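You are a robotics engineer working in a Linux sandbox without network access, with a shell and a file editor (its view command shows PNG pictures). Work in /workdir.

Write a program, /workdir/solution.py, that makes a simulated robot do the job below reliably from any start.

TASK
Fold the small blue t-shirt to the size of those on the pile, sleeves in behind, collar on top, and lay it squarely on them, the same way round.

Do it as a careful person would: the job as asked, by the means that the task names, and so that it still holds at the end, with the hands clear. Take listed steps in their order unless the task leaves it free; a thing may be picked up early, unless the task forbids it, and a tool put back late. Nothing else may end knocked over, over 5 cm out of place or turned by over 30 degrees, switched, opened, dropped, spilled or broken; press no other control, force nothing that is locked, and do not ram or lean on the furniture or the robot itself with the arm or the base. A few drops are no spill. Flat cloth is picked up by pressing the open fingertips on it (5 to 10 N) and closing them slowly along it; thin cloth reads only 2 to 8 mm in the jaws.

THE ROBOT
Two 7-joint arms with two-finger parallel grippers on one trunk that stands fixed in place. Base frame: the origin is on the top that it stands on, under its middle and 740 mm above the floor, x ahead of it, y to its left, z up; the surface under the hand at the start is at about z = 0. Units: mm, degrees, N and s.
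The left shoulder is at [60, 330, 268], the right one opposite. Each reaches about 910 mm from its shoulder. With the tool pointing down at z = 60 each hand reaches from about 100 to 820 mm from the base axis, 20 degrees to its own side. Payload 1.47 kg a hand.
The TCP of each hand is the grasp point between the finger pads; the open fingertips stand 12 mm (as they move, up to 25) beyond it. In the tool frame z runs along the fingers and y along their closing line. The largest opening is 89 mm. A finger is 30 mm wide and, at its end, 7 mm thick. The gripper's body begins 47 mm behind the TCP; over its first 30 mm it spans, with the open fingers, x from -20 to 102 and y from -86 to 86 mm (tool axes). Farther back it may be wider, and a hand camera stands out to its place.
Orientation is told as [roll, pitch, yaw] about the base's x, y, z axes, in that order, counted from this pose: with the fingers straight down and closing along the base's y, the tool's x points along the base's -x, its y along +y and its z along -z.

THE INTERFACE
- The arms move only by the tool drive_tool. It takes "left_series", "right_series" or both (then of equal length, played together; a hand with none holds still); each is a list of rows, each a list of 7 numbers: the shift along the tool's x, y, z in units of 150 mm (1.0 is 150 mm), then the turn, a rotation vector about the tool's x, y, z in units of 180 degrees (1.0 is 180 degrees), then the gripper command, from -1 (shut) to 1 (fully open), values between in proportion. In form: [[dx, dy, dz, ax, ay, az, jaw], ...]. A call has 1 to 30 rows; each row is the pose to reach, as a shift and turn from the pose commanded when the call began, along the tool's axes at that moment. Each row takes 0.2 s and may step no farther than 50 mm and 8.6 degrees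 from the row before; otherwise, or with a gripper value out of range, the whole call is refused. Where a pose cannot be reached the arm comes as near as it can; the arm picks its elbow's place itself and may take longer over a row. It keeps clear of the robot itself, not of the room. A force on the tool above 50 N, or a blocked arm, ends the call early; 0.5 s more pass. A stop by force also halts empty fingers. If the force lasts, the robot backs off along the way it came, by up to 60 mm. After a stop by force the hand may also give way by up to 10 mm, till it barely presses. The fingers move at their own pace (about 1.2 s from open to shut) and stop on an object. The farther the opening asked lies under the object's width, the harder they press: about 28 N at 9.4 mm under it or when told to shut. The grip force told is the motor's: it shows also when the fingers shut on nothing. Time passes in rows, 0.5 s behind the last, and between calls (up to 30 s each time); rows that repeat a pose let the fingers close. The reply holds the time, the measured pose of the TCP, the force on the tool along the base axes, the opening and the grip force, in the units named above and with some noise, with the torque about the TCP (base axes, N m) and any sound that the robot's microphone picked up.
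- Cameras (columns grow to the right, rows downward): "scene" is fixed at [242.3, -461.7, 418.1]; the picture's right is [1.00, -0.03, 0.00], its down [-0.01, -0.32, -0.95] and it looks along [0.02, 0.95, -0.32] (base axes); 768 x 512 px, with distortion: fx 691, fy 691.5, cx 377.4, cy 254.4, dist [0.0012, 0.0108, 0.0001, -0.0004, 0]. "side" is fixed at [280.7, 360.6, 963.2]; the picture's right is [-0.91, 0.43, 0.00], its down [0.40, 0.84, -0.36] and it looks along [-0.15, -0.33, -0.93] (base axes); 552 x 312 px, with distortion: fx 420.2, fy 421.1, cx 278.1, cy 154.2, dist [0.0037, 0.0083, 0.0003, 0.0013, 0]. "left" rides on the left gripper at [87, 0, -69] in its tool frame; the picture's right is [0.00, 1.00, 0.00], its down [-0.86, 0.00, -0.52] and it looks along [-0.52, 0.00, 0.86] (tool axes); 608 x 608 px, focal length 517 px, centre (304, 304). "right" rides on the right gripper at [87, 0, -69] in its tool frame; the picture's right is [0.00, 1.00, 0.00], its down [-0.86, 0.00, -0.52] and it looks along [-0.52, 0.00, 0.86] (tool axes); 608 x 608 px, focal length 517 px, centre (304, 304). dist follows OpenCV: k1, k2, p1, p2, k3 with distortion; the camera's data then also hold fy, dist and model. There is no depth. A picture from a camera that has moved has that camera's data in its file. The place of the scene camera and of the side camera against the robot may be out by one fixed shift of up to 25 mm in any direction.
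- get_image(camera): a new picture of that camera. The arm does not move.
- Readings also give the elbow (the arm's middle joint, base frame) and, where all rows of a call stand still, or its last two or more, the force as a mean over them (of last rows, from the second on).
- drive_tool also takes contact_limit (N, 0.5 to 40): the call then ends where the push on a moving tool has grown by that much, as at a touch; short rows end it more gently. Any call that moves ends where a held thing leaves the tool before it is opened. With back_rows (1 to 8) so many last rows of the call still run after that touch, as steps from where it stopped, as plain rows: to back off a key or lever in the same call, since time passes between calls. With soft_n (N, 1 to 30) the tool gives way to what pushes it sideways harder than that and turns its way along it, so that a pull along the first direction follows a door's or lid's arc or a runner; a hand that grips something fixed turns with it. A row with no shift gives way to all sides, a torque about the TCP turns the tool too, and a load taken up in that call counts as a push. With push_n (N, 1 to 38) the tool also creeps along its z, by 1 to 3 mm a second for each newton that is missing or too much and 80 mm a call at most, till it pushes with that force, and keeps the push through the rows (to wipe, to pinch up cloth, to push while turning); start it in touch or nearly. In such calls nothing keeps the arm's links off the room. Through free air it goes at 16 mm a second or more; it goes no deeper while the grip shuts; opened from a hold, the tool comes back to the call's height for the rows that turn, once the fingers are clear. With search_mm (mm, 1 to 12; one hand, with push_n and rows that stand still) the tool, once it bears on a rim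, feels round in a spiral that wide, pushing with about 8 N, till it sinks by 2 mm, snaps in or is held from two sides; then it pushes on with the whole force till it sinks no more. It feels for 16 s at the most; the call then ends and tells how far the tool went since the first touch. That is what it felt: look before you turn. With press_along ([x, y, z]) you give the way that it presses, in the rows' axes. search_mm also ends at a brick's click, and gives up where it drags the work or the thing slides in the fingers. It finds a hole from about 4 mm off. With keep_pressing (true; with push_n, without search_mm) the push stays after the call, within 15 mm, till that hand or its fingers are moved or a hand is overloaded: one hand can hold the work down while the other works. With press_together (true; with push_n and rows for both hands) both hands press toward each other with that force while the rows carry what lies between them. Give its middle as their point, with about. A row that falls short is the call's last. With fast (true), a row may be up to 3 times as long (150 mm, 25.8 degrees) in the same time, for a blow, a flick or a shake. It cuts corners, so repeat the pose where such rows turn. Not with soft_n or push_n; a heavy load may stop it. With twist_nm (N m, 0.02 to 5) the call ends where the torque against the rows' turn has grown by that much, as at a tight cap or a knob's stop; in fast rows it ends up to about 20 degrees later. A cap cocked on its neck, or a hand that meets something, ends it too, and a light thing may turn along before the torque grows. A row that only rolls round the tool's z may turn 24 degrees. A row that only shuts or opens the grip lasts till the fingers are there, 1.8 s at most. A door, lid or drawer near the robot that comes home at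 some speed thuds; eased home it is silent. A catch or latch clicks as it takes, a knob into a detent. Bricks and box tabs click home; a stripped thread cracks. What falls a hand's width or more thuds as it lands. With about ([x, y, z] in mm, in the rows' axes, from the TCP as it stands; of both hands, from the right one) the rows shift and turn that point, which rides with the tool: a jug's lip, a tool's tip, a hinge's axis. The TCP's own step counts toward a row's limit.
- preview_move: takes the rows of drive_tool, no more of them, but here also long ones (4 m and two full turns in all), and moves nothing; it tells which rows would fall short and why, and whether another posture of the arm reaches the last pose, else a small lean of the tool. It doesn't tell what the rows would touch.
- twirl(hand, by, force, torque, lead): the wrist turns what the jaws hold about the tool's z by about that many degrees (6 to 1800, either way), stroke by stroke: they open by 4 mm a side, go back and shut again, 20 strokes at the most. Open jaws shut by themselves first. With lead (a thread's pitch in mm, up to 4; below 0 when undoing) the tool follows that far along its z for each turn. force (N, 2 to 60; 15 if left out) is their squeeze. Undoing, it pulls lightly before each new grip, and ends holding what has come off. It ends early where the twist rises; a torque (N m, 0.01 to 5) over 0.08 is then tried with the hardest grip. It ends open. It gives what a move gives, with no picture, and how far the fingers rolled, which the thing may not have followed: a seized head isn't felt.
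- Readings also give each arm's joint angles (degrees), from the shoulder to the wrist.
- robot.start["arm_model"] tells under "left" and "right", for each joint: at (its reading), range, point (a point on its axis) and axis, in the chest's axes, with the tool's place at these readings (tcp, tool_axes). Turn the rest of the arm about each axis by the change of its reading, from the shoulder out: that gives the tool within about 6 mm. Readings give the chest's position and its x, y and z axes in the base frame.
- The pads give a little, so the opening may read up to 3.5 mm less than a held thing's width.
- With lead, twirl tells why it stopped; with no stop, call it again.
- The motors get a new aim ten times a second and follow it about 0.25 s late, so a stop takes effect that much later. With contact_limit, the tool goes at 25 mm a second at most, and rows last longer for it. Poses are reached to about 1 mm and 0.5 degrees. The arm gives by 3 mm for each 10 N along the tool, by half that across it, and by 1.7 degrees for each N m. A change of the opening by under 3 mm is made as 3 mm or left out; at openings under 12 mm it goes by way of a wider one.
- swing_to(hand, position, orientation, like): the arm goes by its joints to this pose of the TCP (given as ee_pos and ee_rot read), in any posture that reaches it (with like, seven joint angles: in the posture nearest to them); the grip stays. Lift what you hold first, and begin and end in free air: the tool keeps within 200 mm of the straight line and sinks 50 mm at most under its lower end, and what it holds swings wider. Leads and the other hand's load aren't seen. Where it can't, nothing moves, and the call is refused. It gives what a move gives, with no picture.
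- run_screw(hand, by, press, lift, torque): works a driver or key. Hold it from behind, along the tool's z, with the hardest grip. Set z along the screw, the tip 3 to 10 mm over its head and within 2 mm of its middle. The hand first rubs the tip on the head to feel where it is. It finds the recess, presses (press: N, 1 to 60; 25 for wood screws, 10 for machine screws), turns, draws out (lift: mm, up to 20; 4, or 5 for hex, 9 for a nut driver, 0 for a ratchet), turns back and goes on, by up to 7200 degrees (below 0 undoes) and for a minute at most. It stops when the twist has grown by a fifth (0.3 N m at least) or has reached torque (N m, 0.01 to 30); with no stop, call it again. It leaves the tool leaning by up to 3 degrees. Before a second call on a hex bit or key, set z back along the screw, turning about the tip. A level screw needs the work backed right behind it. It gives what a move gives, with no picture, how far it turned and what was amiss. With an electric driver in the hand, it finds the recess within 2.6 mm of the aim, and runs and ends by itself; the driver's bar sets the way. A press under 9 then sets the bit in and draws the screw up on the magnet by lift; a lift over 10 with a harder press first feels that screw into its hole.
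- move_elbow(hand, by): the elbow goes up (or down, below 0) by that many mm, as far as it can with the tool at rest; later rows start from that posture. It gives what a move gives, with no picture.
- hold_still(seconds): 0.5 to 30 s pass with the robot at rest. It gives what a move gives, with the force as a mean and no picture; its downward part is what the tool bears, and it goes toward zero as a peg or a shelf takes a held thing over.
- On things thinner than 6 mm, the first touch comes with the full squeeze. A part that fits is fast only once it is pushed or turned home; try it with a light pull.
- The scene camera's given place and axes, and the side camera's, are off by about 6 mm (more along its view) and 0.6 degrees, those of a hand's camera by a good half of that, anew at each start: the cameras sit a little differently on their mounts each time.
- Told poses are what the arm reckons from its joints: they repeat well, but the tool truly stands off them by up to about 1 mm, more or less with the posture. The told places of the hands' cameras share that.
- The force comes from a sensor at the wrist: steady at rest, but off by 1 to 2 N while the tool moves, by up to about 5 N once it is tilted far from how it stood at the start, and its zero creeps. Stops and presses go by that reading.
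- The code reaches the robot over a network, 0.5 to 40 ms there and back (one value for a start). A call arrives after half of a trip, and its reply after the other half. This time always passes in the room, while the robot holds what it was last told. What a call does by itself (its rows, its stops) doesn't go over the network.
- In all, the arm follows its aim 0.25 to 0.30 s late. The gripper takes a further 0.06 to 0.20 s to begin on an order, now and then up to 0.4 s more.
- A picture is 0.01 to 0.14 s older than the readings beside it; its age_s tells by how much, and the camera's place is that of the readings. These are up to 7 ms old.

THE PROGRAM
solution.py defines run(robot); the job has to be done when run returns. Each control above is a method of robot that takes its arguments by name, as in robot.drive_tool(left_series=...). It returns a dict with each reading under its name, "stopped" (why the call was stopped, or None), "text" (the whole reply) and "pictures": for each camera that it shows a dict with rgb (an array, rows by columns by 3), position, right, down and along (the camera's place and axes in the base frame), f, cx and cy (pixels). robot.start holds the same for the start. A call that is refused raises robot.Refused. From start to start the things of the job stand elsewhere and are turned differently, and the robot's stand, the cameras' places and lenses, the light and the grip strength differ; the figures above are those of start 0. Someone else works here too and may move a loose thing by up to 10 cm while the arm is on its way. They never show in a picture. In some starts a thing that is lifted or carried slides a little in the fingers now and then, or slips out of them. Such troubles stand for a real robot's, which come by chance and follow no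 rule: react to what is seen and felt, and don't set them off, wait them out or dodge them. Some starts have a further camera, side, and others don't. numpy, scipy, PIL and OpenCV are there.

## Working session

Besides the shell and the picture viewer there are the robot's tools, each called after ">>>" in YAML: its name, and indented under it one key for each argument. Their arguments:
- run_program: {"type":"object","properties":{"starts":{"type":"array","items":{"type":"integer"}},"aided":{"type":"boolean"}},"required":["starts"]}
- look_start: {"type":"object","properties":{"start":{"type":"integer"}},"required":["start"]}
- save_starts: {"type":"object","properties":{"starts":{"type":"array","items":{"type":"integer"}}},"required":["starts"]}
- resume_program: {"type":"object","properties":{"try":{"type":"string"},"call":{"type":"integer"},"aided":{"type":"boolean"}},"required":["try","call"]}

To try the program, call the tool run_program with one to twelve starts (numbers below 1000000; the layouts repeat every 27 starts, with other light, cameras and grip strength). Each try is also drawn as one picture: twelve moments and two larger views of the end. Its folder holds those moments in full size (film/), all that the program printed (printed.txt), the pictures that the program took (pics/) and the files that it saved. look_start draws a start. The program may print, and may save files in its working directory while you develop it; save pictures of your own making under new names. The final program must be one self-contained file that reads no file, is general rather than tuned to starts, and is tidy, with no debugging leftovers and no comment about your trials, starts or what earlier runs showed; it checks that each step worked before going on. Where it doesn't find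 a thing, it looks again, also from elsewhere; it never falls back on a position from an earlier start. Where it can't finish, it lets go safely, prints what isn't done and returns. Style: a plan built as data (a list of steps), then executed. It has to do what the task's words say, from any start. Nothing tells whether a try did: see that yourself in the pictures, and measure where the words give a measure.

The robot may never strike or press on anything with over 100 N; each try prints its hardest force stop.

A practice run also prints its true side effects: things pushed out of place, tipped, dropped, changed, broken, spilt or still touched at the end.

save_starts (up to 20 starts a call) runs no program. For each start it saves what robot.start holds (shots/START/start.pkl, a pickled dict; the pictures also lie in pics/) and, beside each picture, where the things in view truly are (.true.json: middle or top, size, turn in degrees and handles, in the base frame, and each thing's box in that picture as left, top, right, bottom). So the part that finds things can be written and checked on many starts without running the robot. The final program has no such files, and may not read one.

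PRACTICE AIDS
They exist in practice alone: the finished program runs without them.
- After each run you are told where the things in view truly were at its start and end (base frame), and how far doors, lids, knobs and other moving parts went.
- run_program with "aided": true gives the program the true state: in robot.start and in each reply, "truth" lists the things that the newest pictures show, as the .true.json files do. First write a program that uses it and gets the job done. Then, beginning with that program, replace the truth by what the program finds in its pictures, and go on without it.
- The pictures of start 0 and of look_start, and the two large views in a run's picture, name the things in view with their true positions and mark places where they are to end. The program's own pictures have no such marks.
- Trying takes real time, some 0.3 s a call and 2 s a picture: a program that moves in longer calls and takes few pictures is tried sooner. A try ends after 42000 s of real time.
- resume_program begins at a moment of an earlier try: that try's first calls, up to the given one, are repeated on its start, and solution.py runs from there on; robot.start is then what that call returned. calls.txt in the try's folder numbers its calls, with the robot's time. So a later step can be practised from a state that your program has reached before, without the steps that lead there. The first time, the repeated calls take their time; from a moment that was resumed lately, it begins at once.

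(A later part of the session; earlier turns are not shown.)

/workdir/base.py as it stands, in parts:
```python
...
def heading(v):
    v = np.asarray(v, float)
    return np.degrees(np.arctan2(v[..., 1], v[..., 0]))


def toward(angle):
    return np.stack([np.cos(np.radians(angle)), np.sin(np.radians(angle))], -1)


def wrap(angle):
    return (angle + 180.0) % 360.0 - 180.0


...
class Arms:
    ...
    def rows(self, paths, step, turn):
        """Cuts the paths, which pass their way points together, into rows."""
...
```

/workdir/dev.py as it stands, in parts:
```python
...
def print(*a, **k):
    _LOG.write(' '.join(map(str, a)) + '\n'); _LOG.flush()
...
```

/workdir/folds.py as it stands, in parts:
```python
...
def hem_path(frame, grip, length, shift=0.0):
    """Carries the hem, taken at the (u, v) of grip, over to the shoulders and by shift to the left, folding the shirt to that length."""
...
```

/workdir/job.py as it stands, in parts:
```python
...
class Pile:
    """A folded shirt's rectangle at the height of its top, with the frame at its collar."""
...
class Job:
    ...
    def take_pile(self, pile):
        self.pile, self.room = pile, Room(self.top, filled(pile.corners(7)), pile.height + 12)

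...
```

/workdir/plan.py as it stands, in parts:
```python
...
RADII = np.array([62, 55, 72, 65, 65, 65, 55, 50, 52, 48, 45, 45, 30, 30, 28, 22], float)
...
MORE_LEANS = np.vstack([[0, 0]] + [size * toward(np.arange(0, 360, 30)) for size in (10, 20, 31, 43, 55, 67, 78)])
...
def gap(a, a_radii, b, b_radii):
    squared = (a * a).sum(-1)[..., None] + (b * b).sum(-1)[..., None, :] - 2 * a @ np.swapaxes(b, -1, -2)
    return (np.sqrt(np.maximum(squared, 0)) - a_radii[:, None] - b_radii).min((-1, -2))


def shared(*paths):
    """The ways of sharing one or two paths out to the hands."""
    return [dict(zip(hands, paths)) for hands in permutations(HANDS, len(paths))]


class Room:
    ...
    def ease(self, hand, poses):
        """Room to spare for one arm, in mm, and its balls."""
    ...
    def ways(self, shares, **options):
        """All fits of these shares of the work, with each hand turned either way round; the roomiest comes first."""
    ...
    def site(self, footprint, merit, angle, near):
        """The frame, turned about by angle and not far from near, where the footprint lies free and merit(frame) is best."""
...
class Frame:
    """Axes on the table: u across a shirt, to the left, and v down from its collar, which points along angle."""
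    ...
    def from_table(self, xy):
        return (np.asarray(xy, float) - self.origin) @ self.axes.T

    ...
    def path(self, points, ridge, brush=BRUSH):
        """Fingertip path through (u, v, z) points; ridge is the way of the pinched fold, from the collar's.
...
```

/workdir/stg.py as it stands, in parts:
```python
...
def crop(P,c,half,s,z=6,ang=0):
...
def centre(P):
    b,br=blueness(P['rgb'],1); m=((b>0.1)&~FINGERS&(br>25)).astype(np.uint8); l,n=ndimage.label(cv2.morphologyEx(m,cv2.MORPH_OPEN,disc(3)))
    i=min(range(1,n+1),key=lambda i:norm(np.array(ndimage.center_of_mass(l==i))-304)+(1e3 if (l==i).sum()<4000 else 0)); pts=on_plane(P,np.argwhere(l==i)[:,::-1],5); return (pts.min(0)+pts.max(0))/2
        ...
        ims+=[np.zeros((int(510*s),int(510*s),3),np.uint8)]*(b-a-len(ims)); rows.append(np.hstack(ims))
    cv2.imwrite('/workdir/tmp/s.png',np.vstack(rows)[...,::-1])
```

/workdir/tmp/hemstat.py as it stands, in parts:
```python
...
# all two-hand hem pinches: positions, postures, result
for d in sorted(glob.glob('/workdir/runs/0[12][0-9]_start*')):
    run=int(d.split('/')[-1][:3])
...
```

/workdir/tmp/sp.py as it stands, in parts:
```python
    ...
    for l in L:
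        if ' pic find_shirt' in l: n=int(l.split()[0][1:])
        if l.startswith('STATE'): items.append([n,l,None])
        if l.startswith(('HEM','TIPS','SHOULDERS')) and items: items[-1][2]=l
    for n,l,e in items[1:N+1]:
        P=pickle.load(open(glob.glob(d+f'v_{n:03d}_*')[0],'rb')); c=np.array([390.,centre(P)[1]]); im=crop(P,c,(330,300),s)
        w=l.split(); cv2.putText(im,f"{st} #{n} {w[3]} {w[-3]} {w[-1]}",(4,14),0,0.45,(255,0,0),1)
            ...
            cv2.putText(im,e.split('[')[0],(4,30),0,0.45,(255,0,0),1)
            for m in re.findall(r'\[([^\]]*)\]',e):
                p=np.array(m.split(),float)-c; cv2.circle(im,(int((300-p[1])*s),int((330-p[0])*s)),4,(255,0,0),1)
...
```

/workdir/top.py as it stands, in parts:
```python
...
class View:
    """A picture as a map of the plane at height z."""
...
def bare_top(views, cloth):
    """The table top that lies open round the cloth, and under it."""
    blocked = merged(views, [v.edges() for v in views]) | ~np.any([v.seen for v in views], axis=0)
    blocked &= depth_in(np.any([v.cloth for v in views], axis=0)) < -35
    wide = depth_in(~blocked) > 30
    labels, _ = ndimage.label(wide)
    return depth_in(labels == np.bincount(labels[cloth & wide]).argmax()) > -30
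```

```bash
cd /workdir && cat fake.py tmp/t5.py tmp/p7.py sub.py; ls tmp shots | head -150 | tr '\n' ' '
```

```text
"""Kinematic stand-in for the robot: checks rows and reach offline; pictures come from a callback."""
import pickle, json, glob, numpy as np, cv2
from scipy.spatial.transform import Rotation as Rot
R0=np.diag([-1.,1,-1])
class Fake:
    class Refused(Exception): pass
    def __init__(s, start, pics=None):
        s.start=pickle.load(open(f'/workdir/shots/{start}/start.pkl','rb'))
        s.start['truth']=json.load(open(f'/workdir/shots/{start}/pics/000_scene.true.json'))['things']
        s.st={k:v for k,v in s.start.items() if k not in('pictures','arm_model')}; s.st['text']=''; s.pics=pics
        s.p={h:np.array(s.st[h+'_ee_pos']) for h in('left','right')}; s.R={h:Rot.from_euler('xyz',s.st[h+'_ee_rot'],degrees=True).as_matrix()@R0 for h in s.p}
        s.trace=[]
    def drive_tool(s,left_series=None,right_series=None,**k):
        f=3 if k.get('fast') else 1
        if left_series and right_series: assert len(left_series)==len(right_series)
        n=len(left_series or right_series); assert 1<=n<=30
        if k.get('contact_limit'): left_series=left_series[:3]; right_series=right_series[:3]; n=len(left_series)
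        s.st['stopped']='touch' if k.get('contact_limit') else None
        tr=[{h:(s.p[h],s.R[h]) for h in s.p} for _ in range(n)]
        for h,rows in(('left',left_series),('right',right_series)):
            if not rows: continue
            a=np.array(rows); prev=np.zeros(7)
            for i,r in enumerate(a):
                assert np.linalg.norm(r[:3]-prev[:3])*150<=50*f, 'step'
                assert np.degrees((Rot.from_rotvec(prev[3:6]*np.pi).inv()*Rot.from_rotvec(r[3:6]*np.pi)).magnitude())<=8.6*f,'turn'
                assert -1<=r[6]<=1; prev=r
                tr[i][h]=(s.p[h]+s.R[h]@r[:3]*150,s.R[h]@Rot.from_rotvec(r[3:6]*np.pi).as_matrix())
            s.p[h],s.R[h]=tr[-1][h]
            if k.get('push_n') and s.p[h][2]<60: s.p[h]=np.r_[s.p[h][:2],26.]
            s.st[h+'_ee_pos']=s.p[h].round(1).tolist(); s.st[h+'_ee_rot']=Rot.from_matrix(s.R[h]@R0).as_euler('xyz',degrees=True).tolist()
            s.st[h+'_opening']=max(3.,(a[-1,6]+1)*44.5); m=1 if h=='left' else -1; s.sp=getattr(s,'sp',{}); b=np.degrees(np.arctan2(s.p[h][1]-330*m,s.p[h][0]-60)); q=s.sp.get(h,None)
            if q is None: q=np.degrees(np.arctan2(s.start[h+'_ee_pos'][1]-330*m,s.start[h+'_ee_pos'][0]-60))+m*s.start[h+'_joint angles'][6]
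            for t in tr: y=np.degrees(np.arctan2(t[h][1][1,1],t[h][1][0,1]))+90; q+=(y-q+180)%360-180
            s.sp[h]=q; s.st[h+'_joint angles']=[0]*6+[m*(q-b)]
        s.trace+=tr; s.st['time_s']+=0.5+0.2*n
        return dict(s.st)
    def preview_move(s,**k): return {'text':'ok'}
    def swing_to(s,**k): return dict(s.st)
    def hold_still(s,seconds): return dict(s.st)
    def camera(s,h):
        R=s.R[h]; return dict(position=s.p[h]+R@[87,0,-69],right=R[:,1],down=R@[-.8564,0,-.5164],along=R@[-.5164,0,.8564],f=516.9,cx=304.,cy=304.)
    def get_image(s,camera):
        if camera in s.p: P=s.camera(camera); P['rgb']=s.pics(s,P,camera)
        else: P=s.start['pictures'][camera]
        return dict(s.st,pictures={camera:P})
"""Offline dry run with a drawn shirt that follows the steps."""
import os,sys,time; sys.path.insert(0,'/workdir')
exec(open('/workdir/tmp/p1.py').read().split("if __name__")[0])
os.chdir('/workdir/tmp')
from fake import Fake
exec(open('/workdir/solution.py').read())
J={}
_init=Job.__init__
def init(self,r): _init(self,r); J['j']=self; J['stage']=0
Job.__init__=init
_pd=Job.put_down
def pd(self,*a):
    f=sys._getframe(1); n=f.f_code.co_name; _pd(self,*a); k=J['stage']
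    if n=='lay_out': J['lay']=f.f_locals['lay']; J['stage']=min(k+1,2)
    if n=='fold_side': J['stage']=3 if f.f_locals['side']>0 else 4
    if n in('fold_hem','turn_round'): J['stage']=5; J['packet']=self.frame
    if n=='stack': J['stage']=7
Job.put_down=pd
src=pickle.load(open('/workdir/runs/007_start24/v_003_run_left.pkl','rb')); sv=View(src,8); heap=outline(min(patches(sv.cloth,9000),key=lambda p:norm(GRID[p].mean(0)-[325,50])))-[325,50]
s1=pickle.load(open('/workdir/runs/007_start24/v_015_look_left.pkl','rb')); laid=Frame((260+417,113),0).from_table(outline(patches(View(s1,5).cloth,9000)[0]))
def draw(st):
    room,pf,T=truth_room(st); w=WALL.get(st,782); yb=YB[st]; c=np.array(T['own_corners'])[:,:2]; ang=heading(np.array(T['neck'][:2])-T['centre'][:2])-80.5
    def pics(s,P,h):
        im=np.full((608,608,3),(190,165,115),np.uint8)
        def poly(pts,z,col): cv2.fillPoly(im,[np.clip(project(P,np.c_[pts,np.full(len(pts),z)]),-3000,3000).astype(np.int32)],col)
        poly(rect((w-306,yb),250,200,0),30,(120,90,40)); poly(rect((w,0),20,3000,0),0,(20,20,20)); poly(rect((w-61,yb+10),100,160,0),0,(250,250,250))
        B=(55,70,110); k=J["stage"]; f=J["lay"].frame if k else None; f=J['packet'] if k==5 else f
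        circ=np.array([0,143])+32*toward(np.arange(0,360,20))
        for z in(0,30,62): poly(pf.to_table([(94,0),(94,229),(-94,229),(-94,0)]),z,B)
        poly(pf.to_table(circ),62,(220,220,215))
        if k==0: poly(turned(heap,ang)+T['centre'][:2],8,B)
        elif k==1: poly(f.to_table(laid),4,B)
        elif k<6:
            S=resample(SHAPE,4)
            if k>=3: S[:,0]=np.minimum(S[:,0],90-12*S[:,1]/445)
            if k>=4: S[:,0]=np.maximum(S[:,0],-90+12*S[:,1]/445)
            if k>=5: S[:,1]=np.minimum(S[:,1],215)
            poly(f.to_table(S),4,B)
        return im
    return pics
for st in map(int,sys.argv[1:]):
    F=Fake(st,draw(st)); t=time.time(); _LOG=open(f'log{st}.txt','w'); VAR.clear(); VARIANTS.clear(); VAR.update(eval(os.environ.get("V","{}"))); run(F); _LOG.flush()
    L=open(f'log{st}.txt').read().split('\n'); builtins.print(st,f"cpu {time.time()-t:.0f} sim {F.st['time_s']:.0f}",' '.join(l.split()[0][:1]+':'+(l.split()[-1][:5] if l[:3]=='LAY' else l[8:] if l[:4]=='SETB' else l.split()[1]) for l in L if l[:4] in('LAY ','FIT ','SETB','NOWA','CRAS','FINA')),[l for l in L if l[:4]=='SITE'])
exec(open('/workdir/tmp/p1.py').read().split("if __name__")[0])
from scipy.optimize import minimize
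for s in map(int,sys.argv[1:]):
    room,pile,T=truth_room(s); print('layout',s,'pile',pile.to_table((0,114)),round(pile.angle),'wall',room.wall)
    mid=FOOTPRINT.mean(0)
    def parts(q):
        f=Frame(q[:2],q[2]).shifted(-mid); return np.r_[min(sample(room.free,f.to_table(FOOTPRINT)).min()+10,AMPLE),site_merit(room,f)],f
    t=time.time(); f=room.site(FOOTPRINT,lambda f:site_merit(room,f),0,np.array(T['centre'][:2])); print('  site()',f.origin,round(f.angle),parts(np.r_[f.to_table(mid),f.angle])[0],round(time.time()-t))
    rng=np.random.default_rng(1)
    for a in range(-90,91,15):
        C=np.array(list(product(range(150,600,20),range(-500,500,20))),float)
        fr=[(sample(room.free,Frame(c,a).shifted(-mid).to_table(FOOTPRINT)).min(),tuple(c)) for c in C]
        cs=[c for v,c in fr if v>-22]
        if not cs: print('  ',a,'none',round(max(fr)[0])); continue
        cs=[cs[i] for i in rng.permutation(len(cs))[:40]]
        w=lambda q:(lambda p:p.min()+0.1*p.mean())(parts(q)[0])
        best=max((w(np.r_[c,a]),tuple(c)) for c in cs); v,c=best; c=np.array(c)
        for k in range(40):
            c2=c+rng.normal(size=2)*(15 if k<20 else 6); v2=w(np.r_[c2,a])
            if v2>v: v,c=v2,c2
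        p,f=parts(np.r_[c,a]); print('  ',a,f.origin,'hem',f.to_table((0,440)),p)
def sub(f,a,b,n=1):
    s=open(f).read(); assert s.count(a)>=1,(f,a); assert n==0 or s.count(a)==n,(f,a,s.count(a)); open(f,'w').write(s.replace(a,b))
def cut(f,a,b,new):
    s=open(f).read(); i=s.index(a); j=s.index(b,i); open(f,'w').write(s[:i]+new+s[j:])
shots: 0 1 10 11 12 13 14 15 16 17 18 19 2 20 21 22 23 24 25 26 27 28 3 4 5 6 7 8 9  tmp: a.txt b.txt coll.py e20.py e21.py e22.py e23.py ed.py ev.pkl ev.py ev2.py ex1.py f1.py f2.py f3.py finals.pkl hang.py hemstat.py k1.py k2.py last.py log.txt log0.txt log1.txt log10.txt log11.txt log12.txt log13.txt log14.txt log15.txt log16.txt log17.txt log18.txt log19.txt log2.txt log20.txt log21.txt log22.txt log23.txt log24.txt log25.txt log26.txt log3.txt log4.txt log5.txt log6.txt log7.txt log8.txt log9.txt m1.py m2.py m3.py o1.txt o2.txt p1.py p2.py p3.py p4.py p5.py p7.py q1.py r1.py r2.py r3.py rel.py s.png s1.png s16.png s17.png s2.png scene.png side.png sol_012.py sp.py st5.py states.pkl t2.py t4.py t5.py tr.py v_002_survey_left.pkl v_003_run_left.pkl v_003_survey_right.pkl v_005_survey_left.pkl v_007_find_pile_right.pkl v_007_run_scene.pkl v_008_grab_low_left.pkl v_008_grab_low_right.pkl v_009_find_pile_right.pkl v_010_grab_low_left.pkl v_010_grab_low_right.pkl v_011_find_pile_right.pkl v_011_find_shirt_left.pkl v_011_find_shirt_right.pkl v_012_grab_low_left.pkl v_012_grab_low_right.pkl v_013_find_shirt_right.pkl v_017_stretch_lay_scene.pkl v_018_stretch_lay_scene.pkl v_020_find_shirt_left.pkl v_020_find_shirt_right.pkl v_021_find_shirt_left.pkl v_021_find_shirt_right.pkl v_021_look_left.pkl v_022_find_shirt_left.pkl v_022_find_shirt_right.pkl v_022_look_left.pkl v_022_stretch_lay_scene.pkl v_023_find_shirt_left.pkl v_023_find_shirt_right.pkl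 v_024_find_shirt_right.pkl v_025_find_shirt_left.pkl v_025_find_shirt_right.pkl v_026_look_left.pkl v_029_find_shirt_left.pkl v_029_find_shirt_right.pkl v_031_find_shirt_left.pkl v_031_find_shirt_right.pkl 
```

```bash
cd /workdir && cat tmp/p1.py | head -40; cat > tmp/rm.py <<'EOF'
"""helpers: rebuild the Job (room, pile) of a run from its pickles"""
import sys,glob,pickle,time,os
for f in ('base','top','plan','folds','job'): exec(open(f'/workdir/{f}.py').read())
VAR={}
np.set_printoptions(precision=1, suppress=True, linewidth=220)
def load(run,st,pat): return [pickle.load(open(f,'rb')) for f in sorted(glob.glob(f'/workdir/runs/{run}_start{st}/v_{pat}'))]
def job_of(run,st):
    views=[View(P,0) for P in load(run,st,'*survey*')[:3]]
    cloth = np.any([v.cloth for v in views], axis=0) & np.all([v.cloth | ~v.seen for v in views], axis=0)
    j=Job.__new__(Job); j.top=bare_top(views,cloth); j.sites={}; j.misses=0
    l=[x for x in open(f'/workdir/runs/{run}_start{st}/log.txt') if x.startswith('PILE')][0]; m=list(map(float,re.findall(r'-?[\d.]+',l)))
    p=Pile.__new__(Pile); p.middle=np.array(m[:2]); p.width,p.length,p.height=m[3:6]; p.frame=Frame(p.middle+toward(m[2])*p.length/2,m[2])
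    j.take_pile(p); return j
EOF
cat > tmp/x1.py <<'EOF'
exec(open('/workdir/tmp/rm.py').read())
j=job_of('020',121); room=j.room
f=Frame((489.2,290.8),37.8)
paths=[hem_path(f,(u,436),212,0) for u in (62,-74)]
for s,w in room.ways(shared(*paths),leans=MORE_LEANS):
    print(round(s),{h:np.round([p[0],p[2],p[-1]]).astype(int).tolist() for h,p in w.items()})
    print('     ',[ (round(float(room.ease('left',a)[0])),round(float(room.ease('right',b)[0])),round(float(gap(room.ease('left',a)[1],RADII,room.ease('right',b)[1],RADII)))) for a,b in zip(w['left'],w['right'])])
EOF
python3 tmp/x1.py
```

```text
import sys,glob,pickle,time,json
exec(''.join(open('/workdir/'+f).read() for f in('base.py','top.py','plan.py','folds.py')))
np.set_printoptions(precision=0,suppress=True)
YB=dict(zip([0,1,2,3,4,5,6,7,8,9,10,11,12,13,14,15,16,17,18,19,20,21,22,23,24,25,26],[660,460,310,510,310,760,610,610,510,660,310,710,460,610,610,510,660,410,510,460,610,410,510,660,510,310,610]))
WALL={0:686,1:734,6:734,12:734,19:734,15:588}
def rect(c,l,w,a): return np.array(c)+np.array([turned([sx*l/2,sy*w/2],a) for sx,sy in((1,1),(1,-1),(-1,-1),(-1,1))])
def truth_room(s):
    T=json.load(open(f'/workdir/shots/{s}/pics/000_scene.true.json'))['things']
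    for c in('left','right','side'):
        try: T+=json.load(open(f'/workdir/shots/{s}/pics/000_{c}.true.json'))['things']
        except: pass
    p=max((t for t in T if t['name'].startswith('folded')),key=lambda t:t['centre'][2]); yaw=[v for k,v in p.items() if 'yaw' in k or 'turn' in k][0]
    w=WALL.get(s,782); yb=YB[s]; X,Y=GRID[...,0],GRID[...,1]
    top=(X<w-12)&(X>0)&(Y<yb+110)&(Y>yb-1260)&~filled(rect((w-306,yb),260,210,0))&~filled(rect((w-61,yb+10),110,170,0))
    for b,r in(((60,330),72),((60,-330),72),((0,0),70)): top&=norm(GRID-b)>r
    pile=filled(rect(p['centre'][:2],239,199,yaw+90))
    return Room(top,pile,62),Frame(np.array(p['centre'][:2])+114*toward(yaw+90),yaw+90),T[0]
if __name__=='__main__':
    FOOT=np.vstack([resample(SHAPE*[0.94,1],40),[(u,v) for u in(-70,70) for v in(100,220,340)]])
    for s in (0,5,7,9,11,13,15,16,23,26,2,8):
        room,pile,_=truth_room(s); t=time.time()
        f=room.site(FOOT,lambda f:folding_merit(room,f),np.arange(-90,91,15))
        print(s,f.origin,round(f.angle),'hem',f.to_table((0,445)),'foot',round(sample(room.free,f.to_table(FOOT)).min()),np.array(folding_merit(room,f)),round(time.time()-t,1))
8 {'left': [[112, 77, 24, -52, 0, 0, 0], [250, 184, 168, -52, 0, 0, 0], [460, 347, 48, -52, 0, 0, 30]], 'right': [[199, -35, 27, -52, -8, 10, 0], [337, 69, 172, -52, -10, 17, 0], [543, 231, 55, -52, 0, 20, 30]]}
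      [(15, 36, 14), (27, 53, 23), (32, 105, 28), (44, 129, 28), (63, 27, 28), (74, 31, 24)]
4 {'right': [[112, 77, 24, 128, 0, 0, 0], [239, 177, 169, 128, 27, 15, 0], [449, 340, 57, 128, 27, 15, 30]], 'left': [[200, -36, 27, -52, -11, 14, 0], [333, 76, 168, -52, 0, 0, 0], [545, 235, 51, -52, -5, 9, 30]]}
      [(33, 15, 15), (66, 25, 37), (76, 51, 43), (96, 67, 31), (130, 35, 32), (124, 36, 31)]
1 {'right': [[112, 77, 24, -52, 0, 0, 0], [238, 184, 172, -52, 31, 0, 0], [449, 340, 57, -52, 27, 15, 30]], 'left': [[200, -36, 27, -52, -11, 14, 0], [333, 76, 168, -52, 0, 0, 0], [543, 231, 55, -52, 0, 20, 30]]}
      [(33, 15, 15), (83, 57, 28), (76, 62, 24), (96, 67, 31), (130, 35, 32), (121, 36, 30)]
-18 {'left': [[112, 75, 25, 84, 0, 4, 0], [250, 184, 168, 124, 0, 0, 0], [460, 347, 48, 128, 0, 0, 30]], 'right': [[196, -32, 25, -52, -2, 3, 0], [333, 76, 168, -52, 0, 0, 0], [536, 235, 55, -52, 17, 10, 30]]}
      [(23, 23, 45), (27, 70, 30), (32, 119, 40), (44, 97, 40), (63, 43, 42), (74, 48, 47)]
-23 {'left': [[110, 80, 26, -52, 6, -7, 0], [254, 191, 170, -52, -10, -17, 0], [464, 354, 55, -52, -10, -17, 30]], 'right': [[203, -40, 28, 128, -18, 24, 0], [327, 65, 170, 128, 16, 27, 0], [537, 228, 58, 128, 16, 27, 30]]}
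      [(2, 31, 1), (27, 118, 28), (32, 62, 29), (57, 104, 29), (85, 126, 29), (98, 91, 29)]
-31 {'left': [[112, 76, 25, 84, 0, 3, 0], [246, 182, 169, 124, 9, 5, 0], [456, 347, 52, 128, 10, 0, 30]], 'right': [[201, -38, 28, 128, -14, 17, 0], [337, 69, 172, 128, -10, 17, 0], [543, 231, 55, 128, 0, 20, 30]]}
      [(22, 32, 22), (27, 47, 38), (26, 105, 26), (31, 114, 23), (44, 67, 26), (55, 31, 26)]
-34 {'right': [[105, 86, 28, 128, 18, -24, 0], [238, 184, 172, 128, 31, 0, 0], [449, 340, 57, 128, 27, 15, 30]], 'left': [[195, -22, 28, 93, 1, -20, 0], [333, 76, 168, 119, 0, 0, 0], [545, 235, 51, 128, -5, 9, 30]]}
      [(21, 21, 26), (66, 25, 28), (76, 38, 24), (96, 67, 31), (130, 35, 32), (124, 36, 24)]
-42 {'right': [[105, 86, 28, -52, 17, -22, 0], [234, 184, 171, -52, 43, 0, 0], [449, 340, 57, -52, 27, 15, 30]], 'left': [[196, -43, 28, 93, -1, 30, 0], [333, 76, 168, 119, 0, 0, 0], [551, 239, 56, 128, -20, 0, 30]]}
      [(20, 20, 23), (66, 34, 23), (76, 43, 26), (121, 116, 28), (140, 68, 27), (122, 36, 27)]
```

```bash
cd /workdir && cat > tmp/bias.py <<'EOF'
exec(open('/workdir/tmp/rm.py').read())
R=[]
for d in sorted(glob.glob('/workdir/runs/0[12][0-9]_start*')):
    run=int(d.split('/')[-1][:3])
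    if run<17: continue
    L=open(d+'/log.txt').read().split('\n'); site=None; e=None; T=None; W=None;k=0
    for i,l in enumerate(L):
        if l.startswith('SITE') and site is None:
            m=list(map(float,re.findall(r'-?[\d.]+',l))); site=Frame(m[:2],m[2])
        if l.startswith(('HEM','TIPS','SHOULDERS')): e=l
        if l.startswith('LAY ') : W=l.split()[2]; k+=1
        if l.startswith('      T'): T=np.array([x.split() for x in re.findall(r'\[([^\]]*)\]',l)[:5]],float)
        if l.startswith('STATE') and e and e.startswith('HEM 0 False'):
            w=l.split(); mis=float(w[w.index('misfit')+1])
            uv=site.from_table(T[:,:2]); m=np.array(re.findall(r'-?[\d.]+',e)[1:],float).reshape(2,2)
            if mis<2.2 and abs(uv[4,0])<90:
                R.append((site.angle,*uv[4],*uv[:2].mean(0),heading(uv[1]-uv[0])))
                print(d.split('/')[-1],k,'site',round(site.angle),'N',uv[4].round(),'hem mid',uv[:2].mean(0).round(),'tilt',round(heading(uv[1]-uv[0])),'w',W,'mis',mis,'from',site.from_table(m.mean(0)).round(),round(wrap(heading(m[1]-m[0])-site.angle-90)))
        if l.startswith('STATE'): e=None
R=np.array(R); print(R.mean(0),R.std(0),np.corrcoef(R.T)[1])
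EOF
python3 tmp/bias.py
```

```text
017_start0 2 site 1 N [38. 28.] hem mid [ 16. 429.] tilt -10 w 271 mis 0.48 from [-17. 154.] -12
017_start11 2 site -46 N [-29.  29.] hem mid [ -9. 430.] tilt 1 w 247 mis 0.88 from [-82. 188.] -41
017_start19 2 site -10 N [43. 27.] hem mid [ 49. 436.] tilt -7 w 248 mis 1.47 from [-53. 144.] -16
017_start19 4 site -10 N [-27.   2.] hem mid [-19. 418.] tilt -2 w 283 mis 0.59 from [ 40. 436.] 171
017_start2 2 site 12 N [-14.  -8.] hem mid [  7. 419.] tilt -3 w 268 mis 0.7 from [-27. 103.] -15
017_start20 2 site -12 N [25. 25.] hem mid [ 40. 446.] tilt -7 w 265 mis 0.76 from [-40. 122.] -17
017_start25 2 site 12 N [-3.  5.] hem mid [ -3. 428.] tilt 0 w 269 mis 0.38 from [-50. 117.] -22
017_start3 2 site 0 N [30. 13.] hem mid [-11. 422.] tilt 1 w 248 mis 0.49 from [-32. 139.] -16
017_start5 2 site -15 N [-1. -1.] hem mid [ -4. 420.] tilt -1 w 264 mis 0.59 from [-27. 123.] -15
017_start6 2 site 12 N [ 7. -5.] hem mid [-15. 421.] tilt 0 w 280 mis 0.48 from [-41. 104.] -19
017_start8 2 site 11 N [7. 8.] hem mid [-12. 416.] tilt -3 w 258 mis 1.24 from [-26. 128.] -16
017_start8 4 site 11 N [39.  9.] hem mid [ -3. 424.] tilt 4 w 281 mis 1.0 from [ 14. 433.] 173
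017_start9 2 site 32 N [9. 7.] hem mid [ -8. 406.] tilt -3 w 240 mis 0.87 from [-44. 131.] -17
018_start56 2 site -13 N [-31.   2.] hem mid [ -0. 418.] tilt -4 w 252 mis 0.84 from [-54. 115.] -21
018_start57 2 site 2 N [28. 29.] hem mid [ 21. 454.] tilt -1 w 271 mis 0.53 from [-43. 129.] -18
018_start60 2 site 8 N [16. -9.] hem mid [-11. 405.] tilt 1 w 245 mis 1.51 from [-34. 140.] -15
018_start60 4 site 8 N [18. -6.] hem mid [  6. 421.] tilt 1 w 270 mis 0.68 from [ -6. 449.] -176
018_start62 2 site 16 N [13.  8.] hem mid [ -4. 416.] tilt -5 w 239 mis 0.92 from [-32. 133.] -15
018_start66 2 site 0 N [-21.   9.] hem mid [-21. 431.] tilt -2 w 264 mis 0.44 from [-58. 106.] -24
018_start68 2 site 0 N [9. 5.] hem mid [-16. 423.] tilt -1 w 267 mis 0.48 from [-18. 135.] -13
018_start71 2 site 8 N [10.  7.] hem mid [  3. 423.] tilt -2 w 260 mis 0.45 from [-33. 134.] -16
018_start72 3 site 0 N [-14.  -5.] hem mid [-14. 413.] tilt -1 w 278 mis 0.46 from [-157.  277.] -93
018_start73 2 site -8 N [17. 11.] hem mid [ -6. 428.] tilt 0 w 261 mis 0.49 from [-38. 139.] -16
018_start75 2 site 0 N [-29.   3.] hem mid [-16. 424.] tilt -3 w 264 mis 0.48 from [-44. 111.] -17
018_start78 2 site 0 N [-2.  1.] hem mid [-11. 422.] tilt -1 w 256 mis 0.88 from [-51. 124.] -20
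018_start78 4 site 0 N [-4.  4.] hem mid [-16. 427.] tilt 0 w 279 mis 0.44 from [-50. 429.] -172
019_start102 2 site 0 N [ 1. 10.] hem mid [ -0. 432.] tilt -1 w 268 mis 0.29 from [-41. 124.] -19
019_start103 2 site 1 N [ 32. -14.] hem mid [  7. 399.] tilt 3 w 273 mis 1.33 from [-45. 131.] -16
019_start103 4 site 1 N [20. -2.] hem mid [  2. 412.] tilt 2 w 277 mis 0.44 from [  2. 449.] 178
019_start105 2 site 0 N [ 5. -6.] hem mid [ -3. 415.] tilt -4 w 289 mis 0.53 from [-20. 140.] -14
019_start106 2 site -8 N [5. 7.] hem mid [ 15. 430.] tilt -1 w 265 mis 0.58 from [-45. 150.] -20
019_start83 2 site -15 N [11. 18.] hem mid [ 25. 442.] tilt -3 w 267 mis 0.36 from [-27. 147.] -13
019_start84 2 site 2 N [34.  7.] hem mid [-10. 431.] tilt 4 w 282 mis 0.44 from [-59. 110.] -22
019_start87 2 site 3 N [-16.  -4.] hem mid [-18. 414.] tilt -6 w 269 mis 0.74 from [-32. 125.] -15
019_start89 2 site 16 N [-13.   8.] hem mid [ -5. 418.] tilt -2 w 277 mis 0.84 from [-33. 107.] -22
019_start91 2 site -12 N [-4.  9.] hem mid [ -6. 427.] tilt -1 w 271 mis 0.77 from [-36. 163.] -17
019_start93 2 site 0 N [10. 10.] hem mid [ -1. 426.] tilt 0 w 263 mis 0.44 from [-40. 142.] -17
019_start98 2 site 9 N [-8.  3.] hem mid [ 14. 430.] tilt -4 w 262 mis 0.48 from [-25. 107.] -16
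019_start99 3 site 1 N [-14.   6.] hem mid [-10. 429.] tilt -1 w 284 mis 0.44 from [-178.  281.] -96
020_start108 2 site -50 N [  1. -10.] hem mid [ -4. 403.] tilt -6 w 251 mis 0.83 from [-21. 148.] -12
020_start110 2 site -17 N [ 1. 22.] hem mid [-13. 421.] tilt 1 w 283 mis 0.68 from [-42. 114.] -22
020_start112 5 site -14 N [-9.  3.] hem mid [-24. 423.] tilt -1 w 216 mis 0.84 from [ 27. 382.] -171
020_start112 7 site -14 N [13. 14.] hem mid [ -3. 430.] tilt 1 w 250 mis 0.92 from [-16. 454.] -178
020_start113 4 site -19 N [28.  3.] hem mid [ 12. 427.] tilt 2 w 276 mis 0.72 from [-54.  91.] -21
020_start117 2 site 34 N [ 5. -8.] hem mid [ -3. 416.] tilt -2 w 259 mis 0.96 from [-50. 121.] -21
020_start118 2 site -11 N [ 8. 10.] hem mid [ -8. 424.] tilt -1 w 262 mis 0.52 from [-31. 160.] -16
020_start119 2 site -46 N [-27.   9.] hem mid [-17. 420.] tilt -2 w 246 mis 0.93 from [-61. 123.] -24
020_start121 2 site 34 N [24.  2.] hem mid [ -6. 420.] tilt 2 w 267 mis 0.44 from [-25. 133.] -14
020_start123 2 site 17 N [46. 16.] hem mid [ -4. 430.] tilt 0 w 232 mis 0.44 from [-42. 151.] -14
020_start123 4 site 17 N [13. -1.] hem mid [  8. 418.] tilt 1 w 251 mis 0.46 from [  7. 428.] 171
020_start128 2 site -17 N [22. -8.] hem mid [  2. 415.] tilt 1 w 278 mis 0.47 from [-39. 118.] -17
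020_start131 7 site 34 N [-50.  -7.] hem mid [ -2. 406.] tilt -2 w 230 mis 1.26 from [20. 41.] 21
020_start133 2 site -5 N [ 5. 16.] hem mid [ -9. 434.] tilt 2 w 273 mis 0.58 from [-41. 129.] -19
[ -0.8   5.2   5.9  -2.2 422.9  -1.3] [17.4 20.7 10.4 13.9 10.1  2.8] [0.1 1.  0.2 0.5 0.2 0.2]
```

```bash
cd /workdir && awk '/STEP draw/,/SETBACK/' runs/020_start123/log.txt | grep -v '^      T' | grep -vE 'park n=|straighten|pic find' | cut -c1-235 | sed -n 1,70p
```

```text
STEP draw the sleeves out
FRAME [498.2 172.6] 16.9 L [137. 191. 179. 159. 159. 161. 159. 151.] R [161. 181. 199. 155. 157. 159. 161. 163.] top [17. 11.  5.  9. 13.  9.  1. 17. 27.] bottom [431. 431. 433. 433. 433. 435. 435. 437. 435.]
CUFFS {1: array([199., 134.]), -1: array([179.,  96.])}
FIT 22 0.0 {'left': [[316, 318, 25, 17, -5, -1, 0], [325, 339, 42, 17, -9, 9, 30]], 'right': [[458, -26, 24, 17, 0, 0, 0], [467, -69, 37, 17, 0, 0, 30]]}
#69 [2931s t=167.0] travel n=6 l:[318 318 136.4] [0 -5 -163] F[0.0, 0.5, 0.1] o42.5 g0.1 r:[458 -26 135.1] [-0 0 -163] F[0.1, 0.2, 0.1] o41.5 g0.0
#70 [2964s t=168.9] gather n=3 l:[317 318 36.2] [0 -5 -163] F[0.3, 0.4, 0.2] o42.5 g0.0 r:[459 -26 35.7] [-0 0 -163] F[-0.2, 0.1, 0.2] o41.5 g0.1
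#71 [3049s t=171.3] gather n=5 l:[318 318 29.5] [0 -5 -163] F[0.4, 0.6, 5.6] o2.4 g23.9 r:[459 -25 28.7] [-0 0 -163] F[-0.7, 0.4, 5.6] o2.7 g23.7
#72 [3090s t=172.2] draw_sleeves n=2 l:[319 306 38.7] [-12 -6 -162] F[0.6, 0.2, 0.3] o2.0 g24.1 r:[454 -19 36.0] [0 0 -163] F[0.2, 0.0, 0.5] o2.7 g24.2
#73 [3162s t=174.5] draw_sleeves n=8 l:[321 322 41.2] [-11 -6 -162] F[0.5, -0.3, 0.1] o2.0 g24.1 r:[461 -50 36.1] [0 0 -163] F[-0.1, 0.4, 0.4] o2.7 g23.7
    STOP stopped in row 8 (right hand): the force on the tool changed by as much as was asked; the commanded pose now lies on the row's line, as far along as t
#74 [3194s t=176.8] release n=5 l:[323 335 152.6] [-12 -6 -163] F[0.4, 0.2, 0.2] o29.9 g0.1 r:[465 -62 146.5] [0 0 -163] F[0.2, 0.0, 0.4] o29.9 g0.0
#76 [3201s t=179.7] travel n=3 l:[259 105 574.9] [-0 31 180] F[0.1, -0.2, -0.3] o88.7 g0.1 r:[311 -328 481.0] [0 0 -180] F[0.1, 0.1, 0.0] o88.4 g0.1
#78 [3210s t=181.9] travel n=4 l:[309 327 480.7] [-0 0 180] F[0.0, 0.1, 0.0] o88.7 g0.0 r:[263 -9 575.3] [0 31 -180] F[0.0, 0.1, 0.1] o88.4 g0.1
FRAME [498.7 163. ] 17.4 L [131. 223. 189. 159. 159. 159. 157. 149.] R [185. 207. 207. 161. 159. 157. 157.  -1.] top [13.  3.  9. 13. 13. 11.  1. 15. 25.] bottom [411. 411. 411. 411. 411. 421. 421. 421. 421.]
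CUFFS {1: array([227., 122.]), -1: array([205.,  94.])}
STEP fold one side and its sleeve in
FRAME [498.7 163. ] 17.4 L [131. 223. 189. 159. 159. 159. 157. 149.] R [185. 207. 207. 161. 159. 157. 157.  -1.] top [13.  3.  9. 13. 13. 11.  1. 15. 25.] bottom [411. 411. 411. 411. 411. 421. 421. 421. 421.]
SIDE 1 crease 89 cuff [227. 122.] corner [157. 417.]
PREVIEW right hand would fall short: row 1 (row 1: the arm would meet the robot's body; short by 23.0 mm and 2.0 degrees; no clear posture reaches the last pose from here)
PREVIEW right hand would fall short: row 2 (row 2: the arm would meet the other arm; short by 141.0 mm and 9.0 degrees; no clear posture reaches the last pose from here)
PREVIEW right hand would fall short: row 3 (row 3: the arm would meet the robot's body; short by 24.0 mm and 1.0 degrees; no clear posture reaches the last pose from here)
PREVIEW right hand would fall short: row 4 (row 4: the arm would meet the robot's body; short by 24.0 mm and 1.0 degrees; no clear posture reaches the last pose from here)
PREVIEW right hand would fall short: row 4 (row 4: the arm would meet the robot's body; short by 24.0 mm and 1.0 degrees; no clear posture reaches the last pose from here)
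PREVIEW right hand would fall short: row 4 (row 4: the arm would meet the other arm; short by 96.0 mm and 2.0 degrees; no clear posture reaches the last pose from here)
PREVIEW left hand would fall short: row 2 (row 2: the arm would meet the other arm; short by 113.0 mm and 6.0 degrees; another posture of the arm reaches the last pose) / right hand would fall short: row 1, 2 (
PREVIEW right hand would fall short: row 5 (row 5: the arm would meet the other arm; short by 24.0 mm and 1.0 degrees; no clear posture reaches the last pose from here)
PREVIEW right hand would fall short: row 5 (row 5: the arm would meet the other arm; short by 24.0 mm and 1.0 degrees; no clear posture reaches the last pose from here)
PREVIEW left hand would fall short: row 4 (row 4: the arm would meet the other arm; short by 212.0 mm and 11.0 degrees; another posture of the arm reaches the last pose) / right hand would fall short: row 3, 4 
PREVIEW right hand would fall short: row 1, 2, 3 (row 1: the arm would meet the robot's body; short by 23.0 mm and 2.0 degrees; another posture of the arm reaches the last pose)
FIT 0 25.0 {'left': [[317, 336, 24, 17, 0, 0, 0], [388, 82, 40, 17, 0, 0, 30]], 'right': [[75, 187, 24, 17, 0, 0, 0], [104, 36, 43, 17, -9, 9, 30]]}
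PREVIEW right hand would fall short: row 3 (row 3: the arm would meet the other arm; short by 9.0 mm and 4.0 degrees; no clear posture reaches the last pose from here)
PREVIEW right hand would fall short: row 4 (row 4: the arm would meet the other arm; short by 172.0 mm and 68.0 degrees; no clear posture reaches the last pose from here)
PREVIEW right hand would fall short: row 4 (row 4: the arm would meet the other arm; short by 8.0 mm and 2.0 degrees; no clear posture reaches the last pose from here)
PREVIEW right hand would fall short: row 5 (row 5: the arm would meet the other arm; short by 8.0 mm and 2.0 degrees; no clear posture reaches the last pose from here)
PREVIEW right hand would fall short: row 5 (row 5: the arm would meet the other arm; short by 8.0 mm and 2.0 degrees; no clear posture reaches the last pose from here)
PREVIEW right hand would fall short: row 5 (row 5: the arm would meet the other arm; short by 80.0 mm and 24.0 degrees; no clear posture reaches the last pose from here)
PREVIEW left hand would fall short: row 4 (row 4: the arm would meet the other arm; short by 256.0 mm and 12.0 degrees; another posture of the arm reaches the last pose) / right hand would fall short: row 3, 4 
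PREVIEW right hand would fall short: row 6 (row 6: the arm would meet the other arm; short by 8.0 mm and 2.0 degrees; no clear posture reaches the last pose from here)
PREVIEW right hand would fall short: row 6 (row 6: the arm would meet the other arm; short by 8.0 mm and 2.0 degrees; no clear posture reaches the last pose from here)
PREVIEW left hand would fall short: row 5 (row 5: the arm would meet the other arm; short by 212.0 mm and 11.0 degrees; another posture of the arm reaches the last pose) / right hand would fall short: row 4, 5 
PREVIEW left hand would fall short: row 5 (row 5: the arm would meet the other arm; short by 12.0 mm and 0.0 degrees; another posture of the arm reaches the last pose) / right hand would fall short: row 4, 5 (r
FIT -3 12.0 {'left': [[317, 336, 24, 17, 0, 0, 0], [392, 78, 45, 17, -9, 9, 30]], 'right': [[75, 187, 24, 197, 0, 0, 0], [112, 51, 48, 197, -30, -30, 30]]}
PREVIEW right hand would fall short: row 3 (row 3: the arm would meet the robot's body; short by 25.0 mm and 2.0 degrees; no clear posture reaches the last pose from here)
PREVIEW right hand would fall short: row 4 (row 4: the arm would meet the other arm; short by 72.0 mm and 5.0 degrees; no clear posture reaches the last pose from here)
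PREVIEW right hand would fall short: row 4 (row 4: the arm would meet the robot's body; short by 17.0 mm and 0.0 degrees; no clear posture reaches the last pose from here)
PREVIEW right hand would fall short: row 5 (row 5: the arm would meet the robot's body; short by 17.0 mm and 0.0 degrees; no clear posture reaches the last pose from here)
PREVIEW right hand would fall short: row 5 (row 5: the arm would meet the robot's body; short by 17.0 mm and 0.0 degrees; no clear posture reaches the last pose from here)
PREVIEW right hand would fall short: row 6 (row 6: the arm would meet the robot's body; short by 22.0 mm and 1.0 degrees; no clear posture reaches the last pose from here)
PREVIEW right hand would fall short: row 1, 2, 3, 4 (row 1: the arm would meet the other arm; short by 136.0 mm and 9.0 degrees; no clear posture reaches the last pose from here)
PREVIEW right hand would fall short: row 6 (row 6: the arm would meet the other arm; short by 5.0 mm and 0.0 degrees; no clear posture reaches the last pose from here)
PREVIEW right hand would fall short: row 6 (row 6: the arm would meet the other arm; short by 5.0 mm and 0.0 degrees; no clear posture reaches the last pose from here)
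PREVIEW right hand would fall short: row 3, 4, 5, 6 (row 3: the arm would meet the other arm; short by 95.0 mm and 2.0 degrees; no clear posture reaches the last pose from here)
PREVIEW right hand would fall short: row 6, 7, 8 (row 6: the arm would meet the other arm; short by 5.0 mm and 0.0 degrees; another posture of the arm reaches the last pose)
FIT -3 5.0 {'left': [[317, 336, 24, -161, 0, 0, 0], [388, 82, 40, -163, 0, 0, 30]], 'right': [[75, 187, 24, 17, 0, 0, 0], [104, 36, 43, 17, -9, 9, 30]]}
PREVIEW right hand would fall short: row 3 (row 3: the arm would meet the other arm; short by 12.0 mm and 5.0 degrees; no clear posture reaches the last pose from here)
PREVIEW right hand would fall short: row 6 (row 6: the arm would meet the other arm; short by 11.0 mm and 4.0 degrees; no clear posture reaches the last pose from here)
PREVIEW right hand would fall short: row 4 (row 4: the arm would meet the other arm; short by 6.0 mm and 2.0 degrees; no clear posture reaches the last pose from here)
PREVIEW right hand would fall short: row 5 (row 5: the arm would meet the other arm; short by 6.0 mm and 2.0 degrees; no clear posture reaches the last pose from here)
PREVIEW right hand would fall short: row 5 (row 5: the arm would meet the other arm; short by 6.0 mm and 2.0 degrees; no clear posture reaches the last pose from here)
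PREVIEW right hand would fall short: row 7 (row 7: the arm would meet the other arm; short by 6.0 mm and 2.0 degrees; no clear posture reaches the last pose from here)
PREVIEW right hand would fall short: row 3, 4, 5, 6 (row 3: the arm would meet the other arm; short by 169.0 mm and 67.0 degrees; no clear posture reaches the last pose from here)
PREVIEW right hand would fall short: row 6 (row 6: the arm would meet the other arm; short by 6.0 mm and 2.0 degrees; no clear posture reaches the last pose from here)
PREVIEW right hand would fall short: row 6 (row 6: the arm would meet the other arm; short by 6.0 mm and 2.0 degrees; no clear posture reaches the last pose from here)
PREVIEW right hand would fall short: row 4, 5, 6, 7 (row 4: the arm would meet the other arm; short by 75.0 mm and 23.0 degrees; no clear posture reaches the last pose from here)
PREVIEW right hand would fall short: row 4, 5 (row 4: the arm would meet the other arm; short by 6.0 mm and 2.0 degrees; another posture of the arm reaches the last pose)
FIT -6 8.0 {'left': [[317, 336, 24, -161, 0, 0, 0], [392, 78, 45, -163, -9, 9, 30]], 'right': [[75, 187, 24, 197, 0, 0, 0], [112, 51, 48, 197, -30, -30, 30]]}
#80 [3305s t=187.6] travel n=14 l:[317 336 134.3] [0 -0 19] F[0.0, 0.2, 0.3] o42.5 g0.0 r:[76 188 133.5] [0 -0 -163] F[-0.2, 0.2, 0.3] o41.5 g0.1
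#81 [3314s t=189.5] gather n=3 l:[316 336 35.2] [0 -0 19] F[0.2, 0.4, 0.0] o42.5 g0.0 r:[76 188 34.1] [0 -0 -163] F[0.0, 0.2, 0.6] o41.5 g0.0
#82 [3384s t=191.8] gather n=5 l:[318 335 28.0] [-0 -0 19] F[-0.4, -0.3, 5.6] o2.4 g24.1 r:[76 188 27.5] [0 -0 -163] F[0.3, -1.4, 5.5] o3.1 g24.0
#83 [3485s t=194.8] put_down n=12 l:[377 116 38.8] [0 0 18] F[-0.2, 0.4, 0.3] o2.4 g24.0 r:[93 69 42.4] [-12 -6 -162] F[0.0, 0.2, 0.4] o3.1 g23.9
```

```bash
cd /workdir && cat > tmp/redo.py <<'EOF'
"""redo.py scale N RUN:start...: pictures of the spreading after a setback"""
import sys; sys.path.insert(0,'/workdir')
from stg import *
s,N=float(sys.argv[1]),int(sys.argv[2]); rows=[]
for a in sys.argv[3:]:
    run,st=a.split(':')
    d=f'/workdir/runs/{run}_start{st}/'; L=open(d+'log.txt').read().split('\n'); ims=[]; n=None; items=[]; on=False
    for l in L:
        if l.startswith('SETBACK'): on=True
        if ' pic find_shirt' in l: n=int(l.split()[0][1:])
        if l.startswith('STATE') and on: items.append([n,l,None])
        if l.startswith(('HEM','TIPS','SHOULDERS')) and items: items[-1][2]=l
    for n,l,e in items[:N]:
        P=pickle.load(open(glob.glob(d+f'v_{n:03d}_*')[0],'rb')); c=np.array([390.,centre(P)[1]]); im=crop(P,c,(330,300),s)
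        w=l.split(); cv2.putText(im,f"{a} #{n} {w[3]} {w[-3]}",(4,14),0,0.45,(255,0,0),1)
        if e:
            cv2.putText(im,e.split('[')[0],(4,30),0,0.45,(255,0,0),1)
            for m in re.findall(r'\[([^\]]*)\]',e):
                p=np.array(m.split(),float)-c; cv2.circle(im,(int((300-p[1])*s),int((330-p[0])*s)),4,(255,0,0),1)
        ims.append(im)
    if ims: rows.append(np.hstack(ims+[ims[0]*0]*(N-len(ims))))
cv2.imwrite('/workdir/tmp/s.png',np.vstack(rows)[...,::-1])
EOF
for d in runs/01[789]_* runs/020*; do n=$(awk '/^SETBACK/{f=1} f&&/^STATE/{c++} END{print c+0}' $d/log.txt); [ $n -gt 1 ] && echo $d $n $(grep -m1 SETBACK $d/log.txt | cut -c1-90); done
```

```text
runs/020_start110 2 SETBACK Could not draw it into place: the shirt is creased.
runs/020_start112 4 SETBACK Could not draw the sleeves out: it does not work out.
runs/020_start118 3 SETBACK Could not draw it into place: the shirt lies askew on the pile.
runs/020_start121 2 SETBACK Could not draw it into place: the shirt lies askew on the pile.
runs/020_start123 3 SETBACK Could not fold the other side and its sleeve in: the arms have no room for the nex
```

```bash
cd /workdir; awk '/STEP fold the other/,/SETBACK/' runs/020_start123/log.txt | grep -v '^      T' | grep -vE 'park n=|straighten|pic find|PREVIEW' | cut -c1-215 | sed -n 1,50p; rm -f tmp/s.png; python3 tmp/redo.py 0.5 4 020:110 020:118 020:121 020:119
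```

```text
STEP fold the other side and its sleeve in
FRAME [492.7 181.4] 21.7 L [91. 93. 91. 95. 93. 89. 87. 85.] R [153. 197. 207. 155. 155. 155. 155. 159.] top [19.  9.  9. 13. 15. 11.  1. 13. 25.] bottom [435. 437. 437. 439. 439. 439. 441. 439. 441.]
SIDE -1 crease 89 cuff [201. 116.] corner [157. 435.]
NOWAY -20 inf
NOWAY -74 inf
NOWAY -16 inf
NOWAY -74 inf
NOWAY -15 inf
NOWAY -74 inf
FIT -15 6.0 {'left': [[152, -116, 28, 22, 28, 11, 0], [107, 21, 43, 22, -9, 9, 30]]}
FIT -18 9.0 {'left': [[152, -116, 28, -158, 28, 11, 0], [119, 25, 47, -158, -42, 0, 30]]}
#90 [3600s t=209.2] travel n=9 l:[143 -111 147.3] [-0 29 -159] F[0.0, -0.3, -0.2] o42.2 g0.0 r:[310 -330 480.3] [0 0 180] F[-0.1, 0.1, 0.3] o88.7 g0.1
    NOTE left hand out of reach, approached as far as the arm can: row 9 (row 9: the arm would meet the other arm; short by 12.0 mm and 1.0 degrees)
#91 [3602s t=209.9] gather n=3 l:[144 -110 145.8] [-0 29 -159] F[0.0, -0.3, -0.2] o42.2 g0.1
    NOTE left hand out of reach, approached as far as the arm can: row 1 (row 1: the arm would meet the robot's body; short by 35.0 mm and 0.0 degrees)
#92 [3608s t=212.1] gather n=5 l:[149 -109 135.7] [-0 29 -159] F[-0.3, -0.5, -0.2] o0.0 g18.4
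MISS the fingers catch no cloth
#93 [3610s t=212.8] let_go n=2 l:[149 -110 123.7] [-0 29 -158] F[0.1, -0.3, 0.2] o0.0 g18.3
    NOTE left hand out of reach, approached as far as the arm can: row 1 (row 1: the arm would meet the other arm; short by 28.0 mm and 0.0 degrees)
#94 [3615s t=214.6] let_go n=1 l:[150 -110 123.0] [-0 29 -158] F[0.1, -0.3, -0.1] o42.2 g0.1
#95 [3618s t=215.5] let_go n=2 l:[149 -110 199.2] [-0 29 -159] F[0.1, -0.4, 0.1] o42.2 g0.0 r:[310 -330 510.5] [0 0 180] F[0.0, 0.4, 0.4] o88.7 g0.1
#98 [3633s t=219.9] travel n=3 l:[261 95 576.5] [-0 31 -180] F[-0.4, -0.1, 0.3] o88.7 g0.0 r:[310 -330 479.9] [0 0 -180] F[0.0, 0.2, 0.3] o88.7 g0.1
FRAME [492.2 181.8] 21.7 L [91. 93. 91. 93. 93. 89. 87. 83.] R [155. 197. 209. 155. 155. 155. 157. 159.] top [19.  9.  9. 13. 15. 11.  3. 13. 23.] bottom [435. 437. 437. 439. 439. 439. 439. 441. 443.]
SIDE -1 crease 89 cuff [201. 118.] corner [157. 435.]
NOWAY -19 inf
NOWAY -74 inf
NOWAY -14 inf
NOWAY -74 inf
NOWAY -14 inf
NOWAY -74 inf
FIT -14 8.0 {'left': [[151, -116, 28, 22, 28, 11, 0], [106, 21, 43, 22, -9, 9, 30]]}
FIT -17 10.0 {'left': [[151, -116, 28, -158, 28, 11, 0], [119, 25, 47, -158, -42, 0, 30]]}
#100 [3662s t=223.8] travel n=9 l:[146 -112 146.0] [-0 29 -158] F[0.3, -0.7, -0.4] o41.5 g0.0 r:[310 -330 479.9] [0 0 180] F[-0.1, 0.5, 0.6] o88.7 g0.0
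    NOTE left hand out of reach, approached as far as the arm can: row 9 (row 9: the arm would meet the other arm; short by 11.0 mm and 1.0 degrees)
#101 [3666s t=225.1] gather n=3 l:[146 -112 145.9] [-0 29 -158] F[0.1, -0.3, -0.3] o44.5 g0.0
    NOTE left hand out of reach, approached as far as the arm can: row 1 (row 1: the arm would meet the robot's body; short by 36.0 mm and 0.0 degrees)
#102 [3674s t=227.6] gather n=5 l:[154 -109 130.5] [-0 29 -158] F[0.1, -0.5, 0.0] o0.0 g18.8
MISS the fingers catch no cloth
#103 [3677s t=228.4] let_go n=2 l:[154 -110 120.9] [-0 29 -158] F[0.1, -0.3, -0.2] o0.0 g18.6
    NOTE left hand out of reach, approached as far as the arm can: row 1 (row 1: the arm would meet the other arm; short by 29.0 mm and 0.0 degrees)
#104 [3681s t=229.7] let_go n=1 l:[154 -110 120.8] [-0 29 -158] F[0.0, -0.4, -0.2] o41.5 g0.1
#105 [3684s t=230.7] let_go n=2 l:[154 -110 199.8] [-0 29 -159] F[-0.2, -0.2, -0.5] o41.5 g0.0 r:[310 -330 509.6] [0 0 180] F[-0.3, 0.2, 0.4] o88.7 g0.0
#108 [3698s t=235.8] travel n=3 l:[261 99 576.9] [-0 31 180] F[-0.2, -0.1, -0.2] o88.7 g0.1 r:[310 -330 480.1] [0 0 180] F[-0.1, 0.2, 0.6] o88.7 g0.0
#110 [3704s t=237.4] travel n=4 l:[310 332 479.6] [0 0 180] F[0.3, 0.0, 0.0] o88.7 g0.1 r:[261 -31 575.8] [0 31 -180] F[0.1, 0.4, 0.5] o88.7 g0.0
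FRAME [491.2 183.1] 21.7 L [89. 91. 91. 91. 91. 87. 85. 81.] R [177. 201. 211. 157. 155. 155. 155. 157.] top [17.  7.  9. 13. 13.  9.  1. 15. 25.] bottom [423. 425. 425. 427. 427. 437. 439. 439. 439.]
SIDE -1 crease 89 cuff [195.  84.] corner [157. 425.]
NOWAY -36 inf
NOWAY -74 inf
NOWAY -36 inf
NOWAY -74 inf
```

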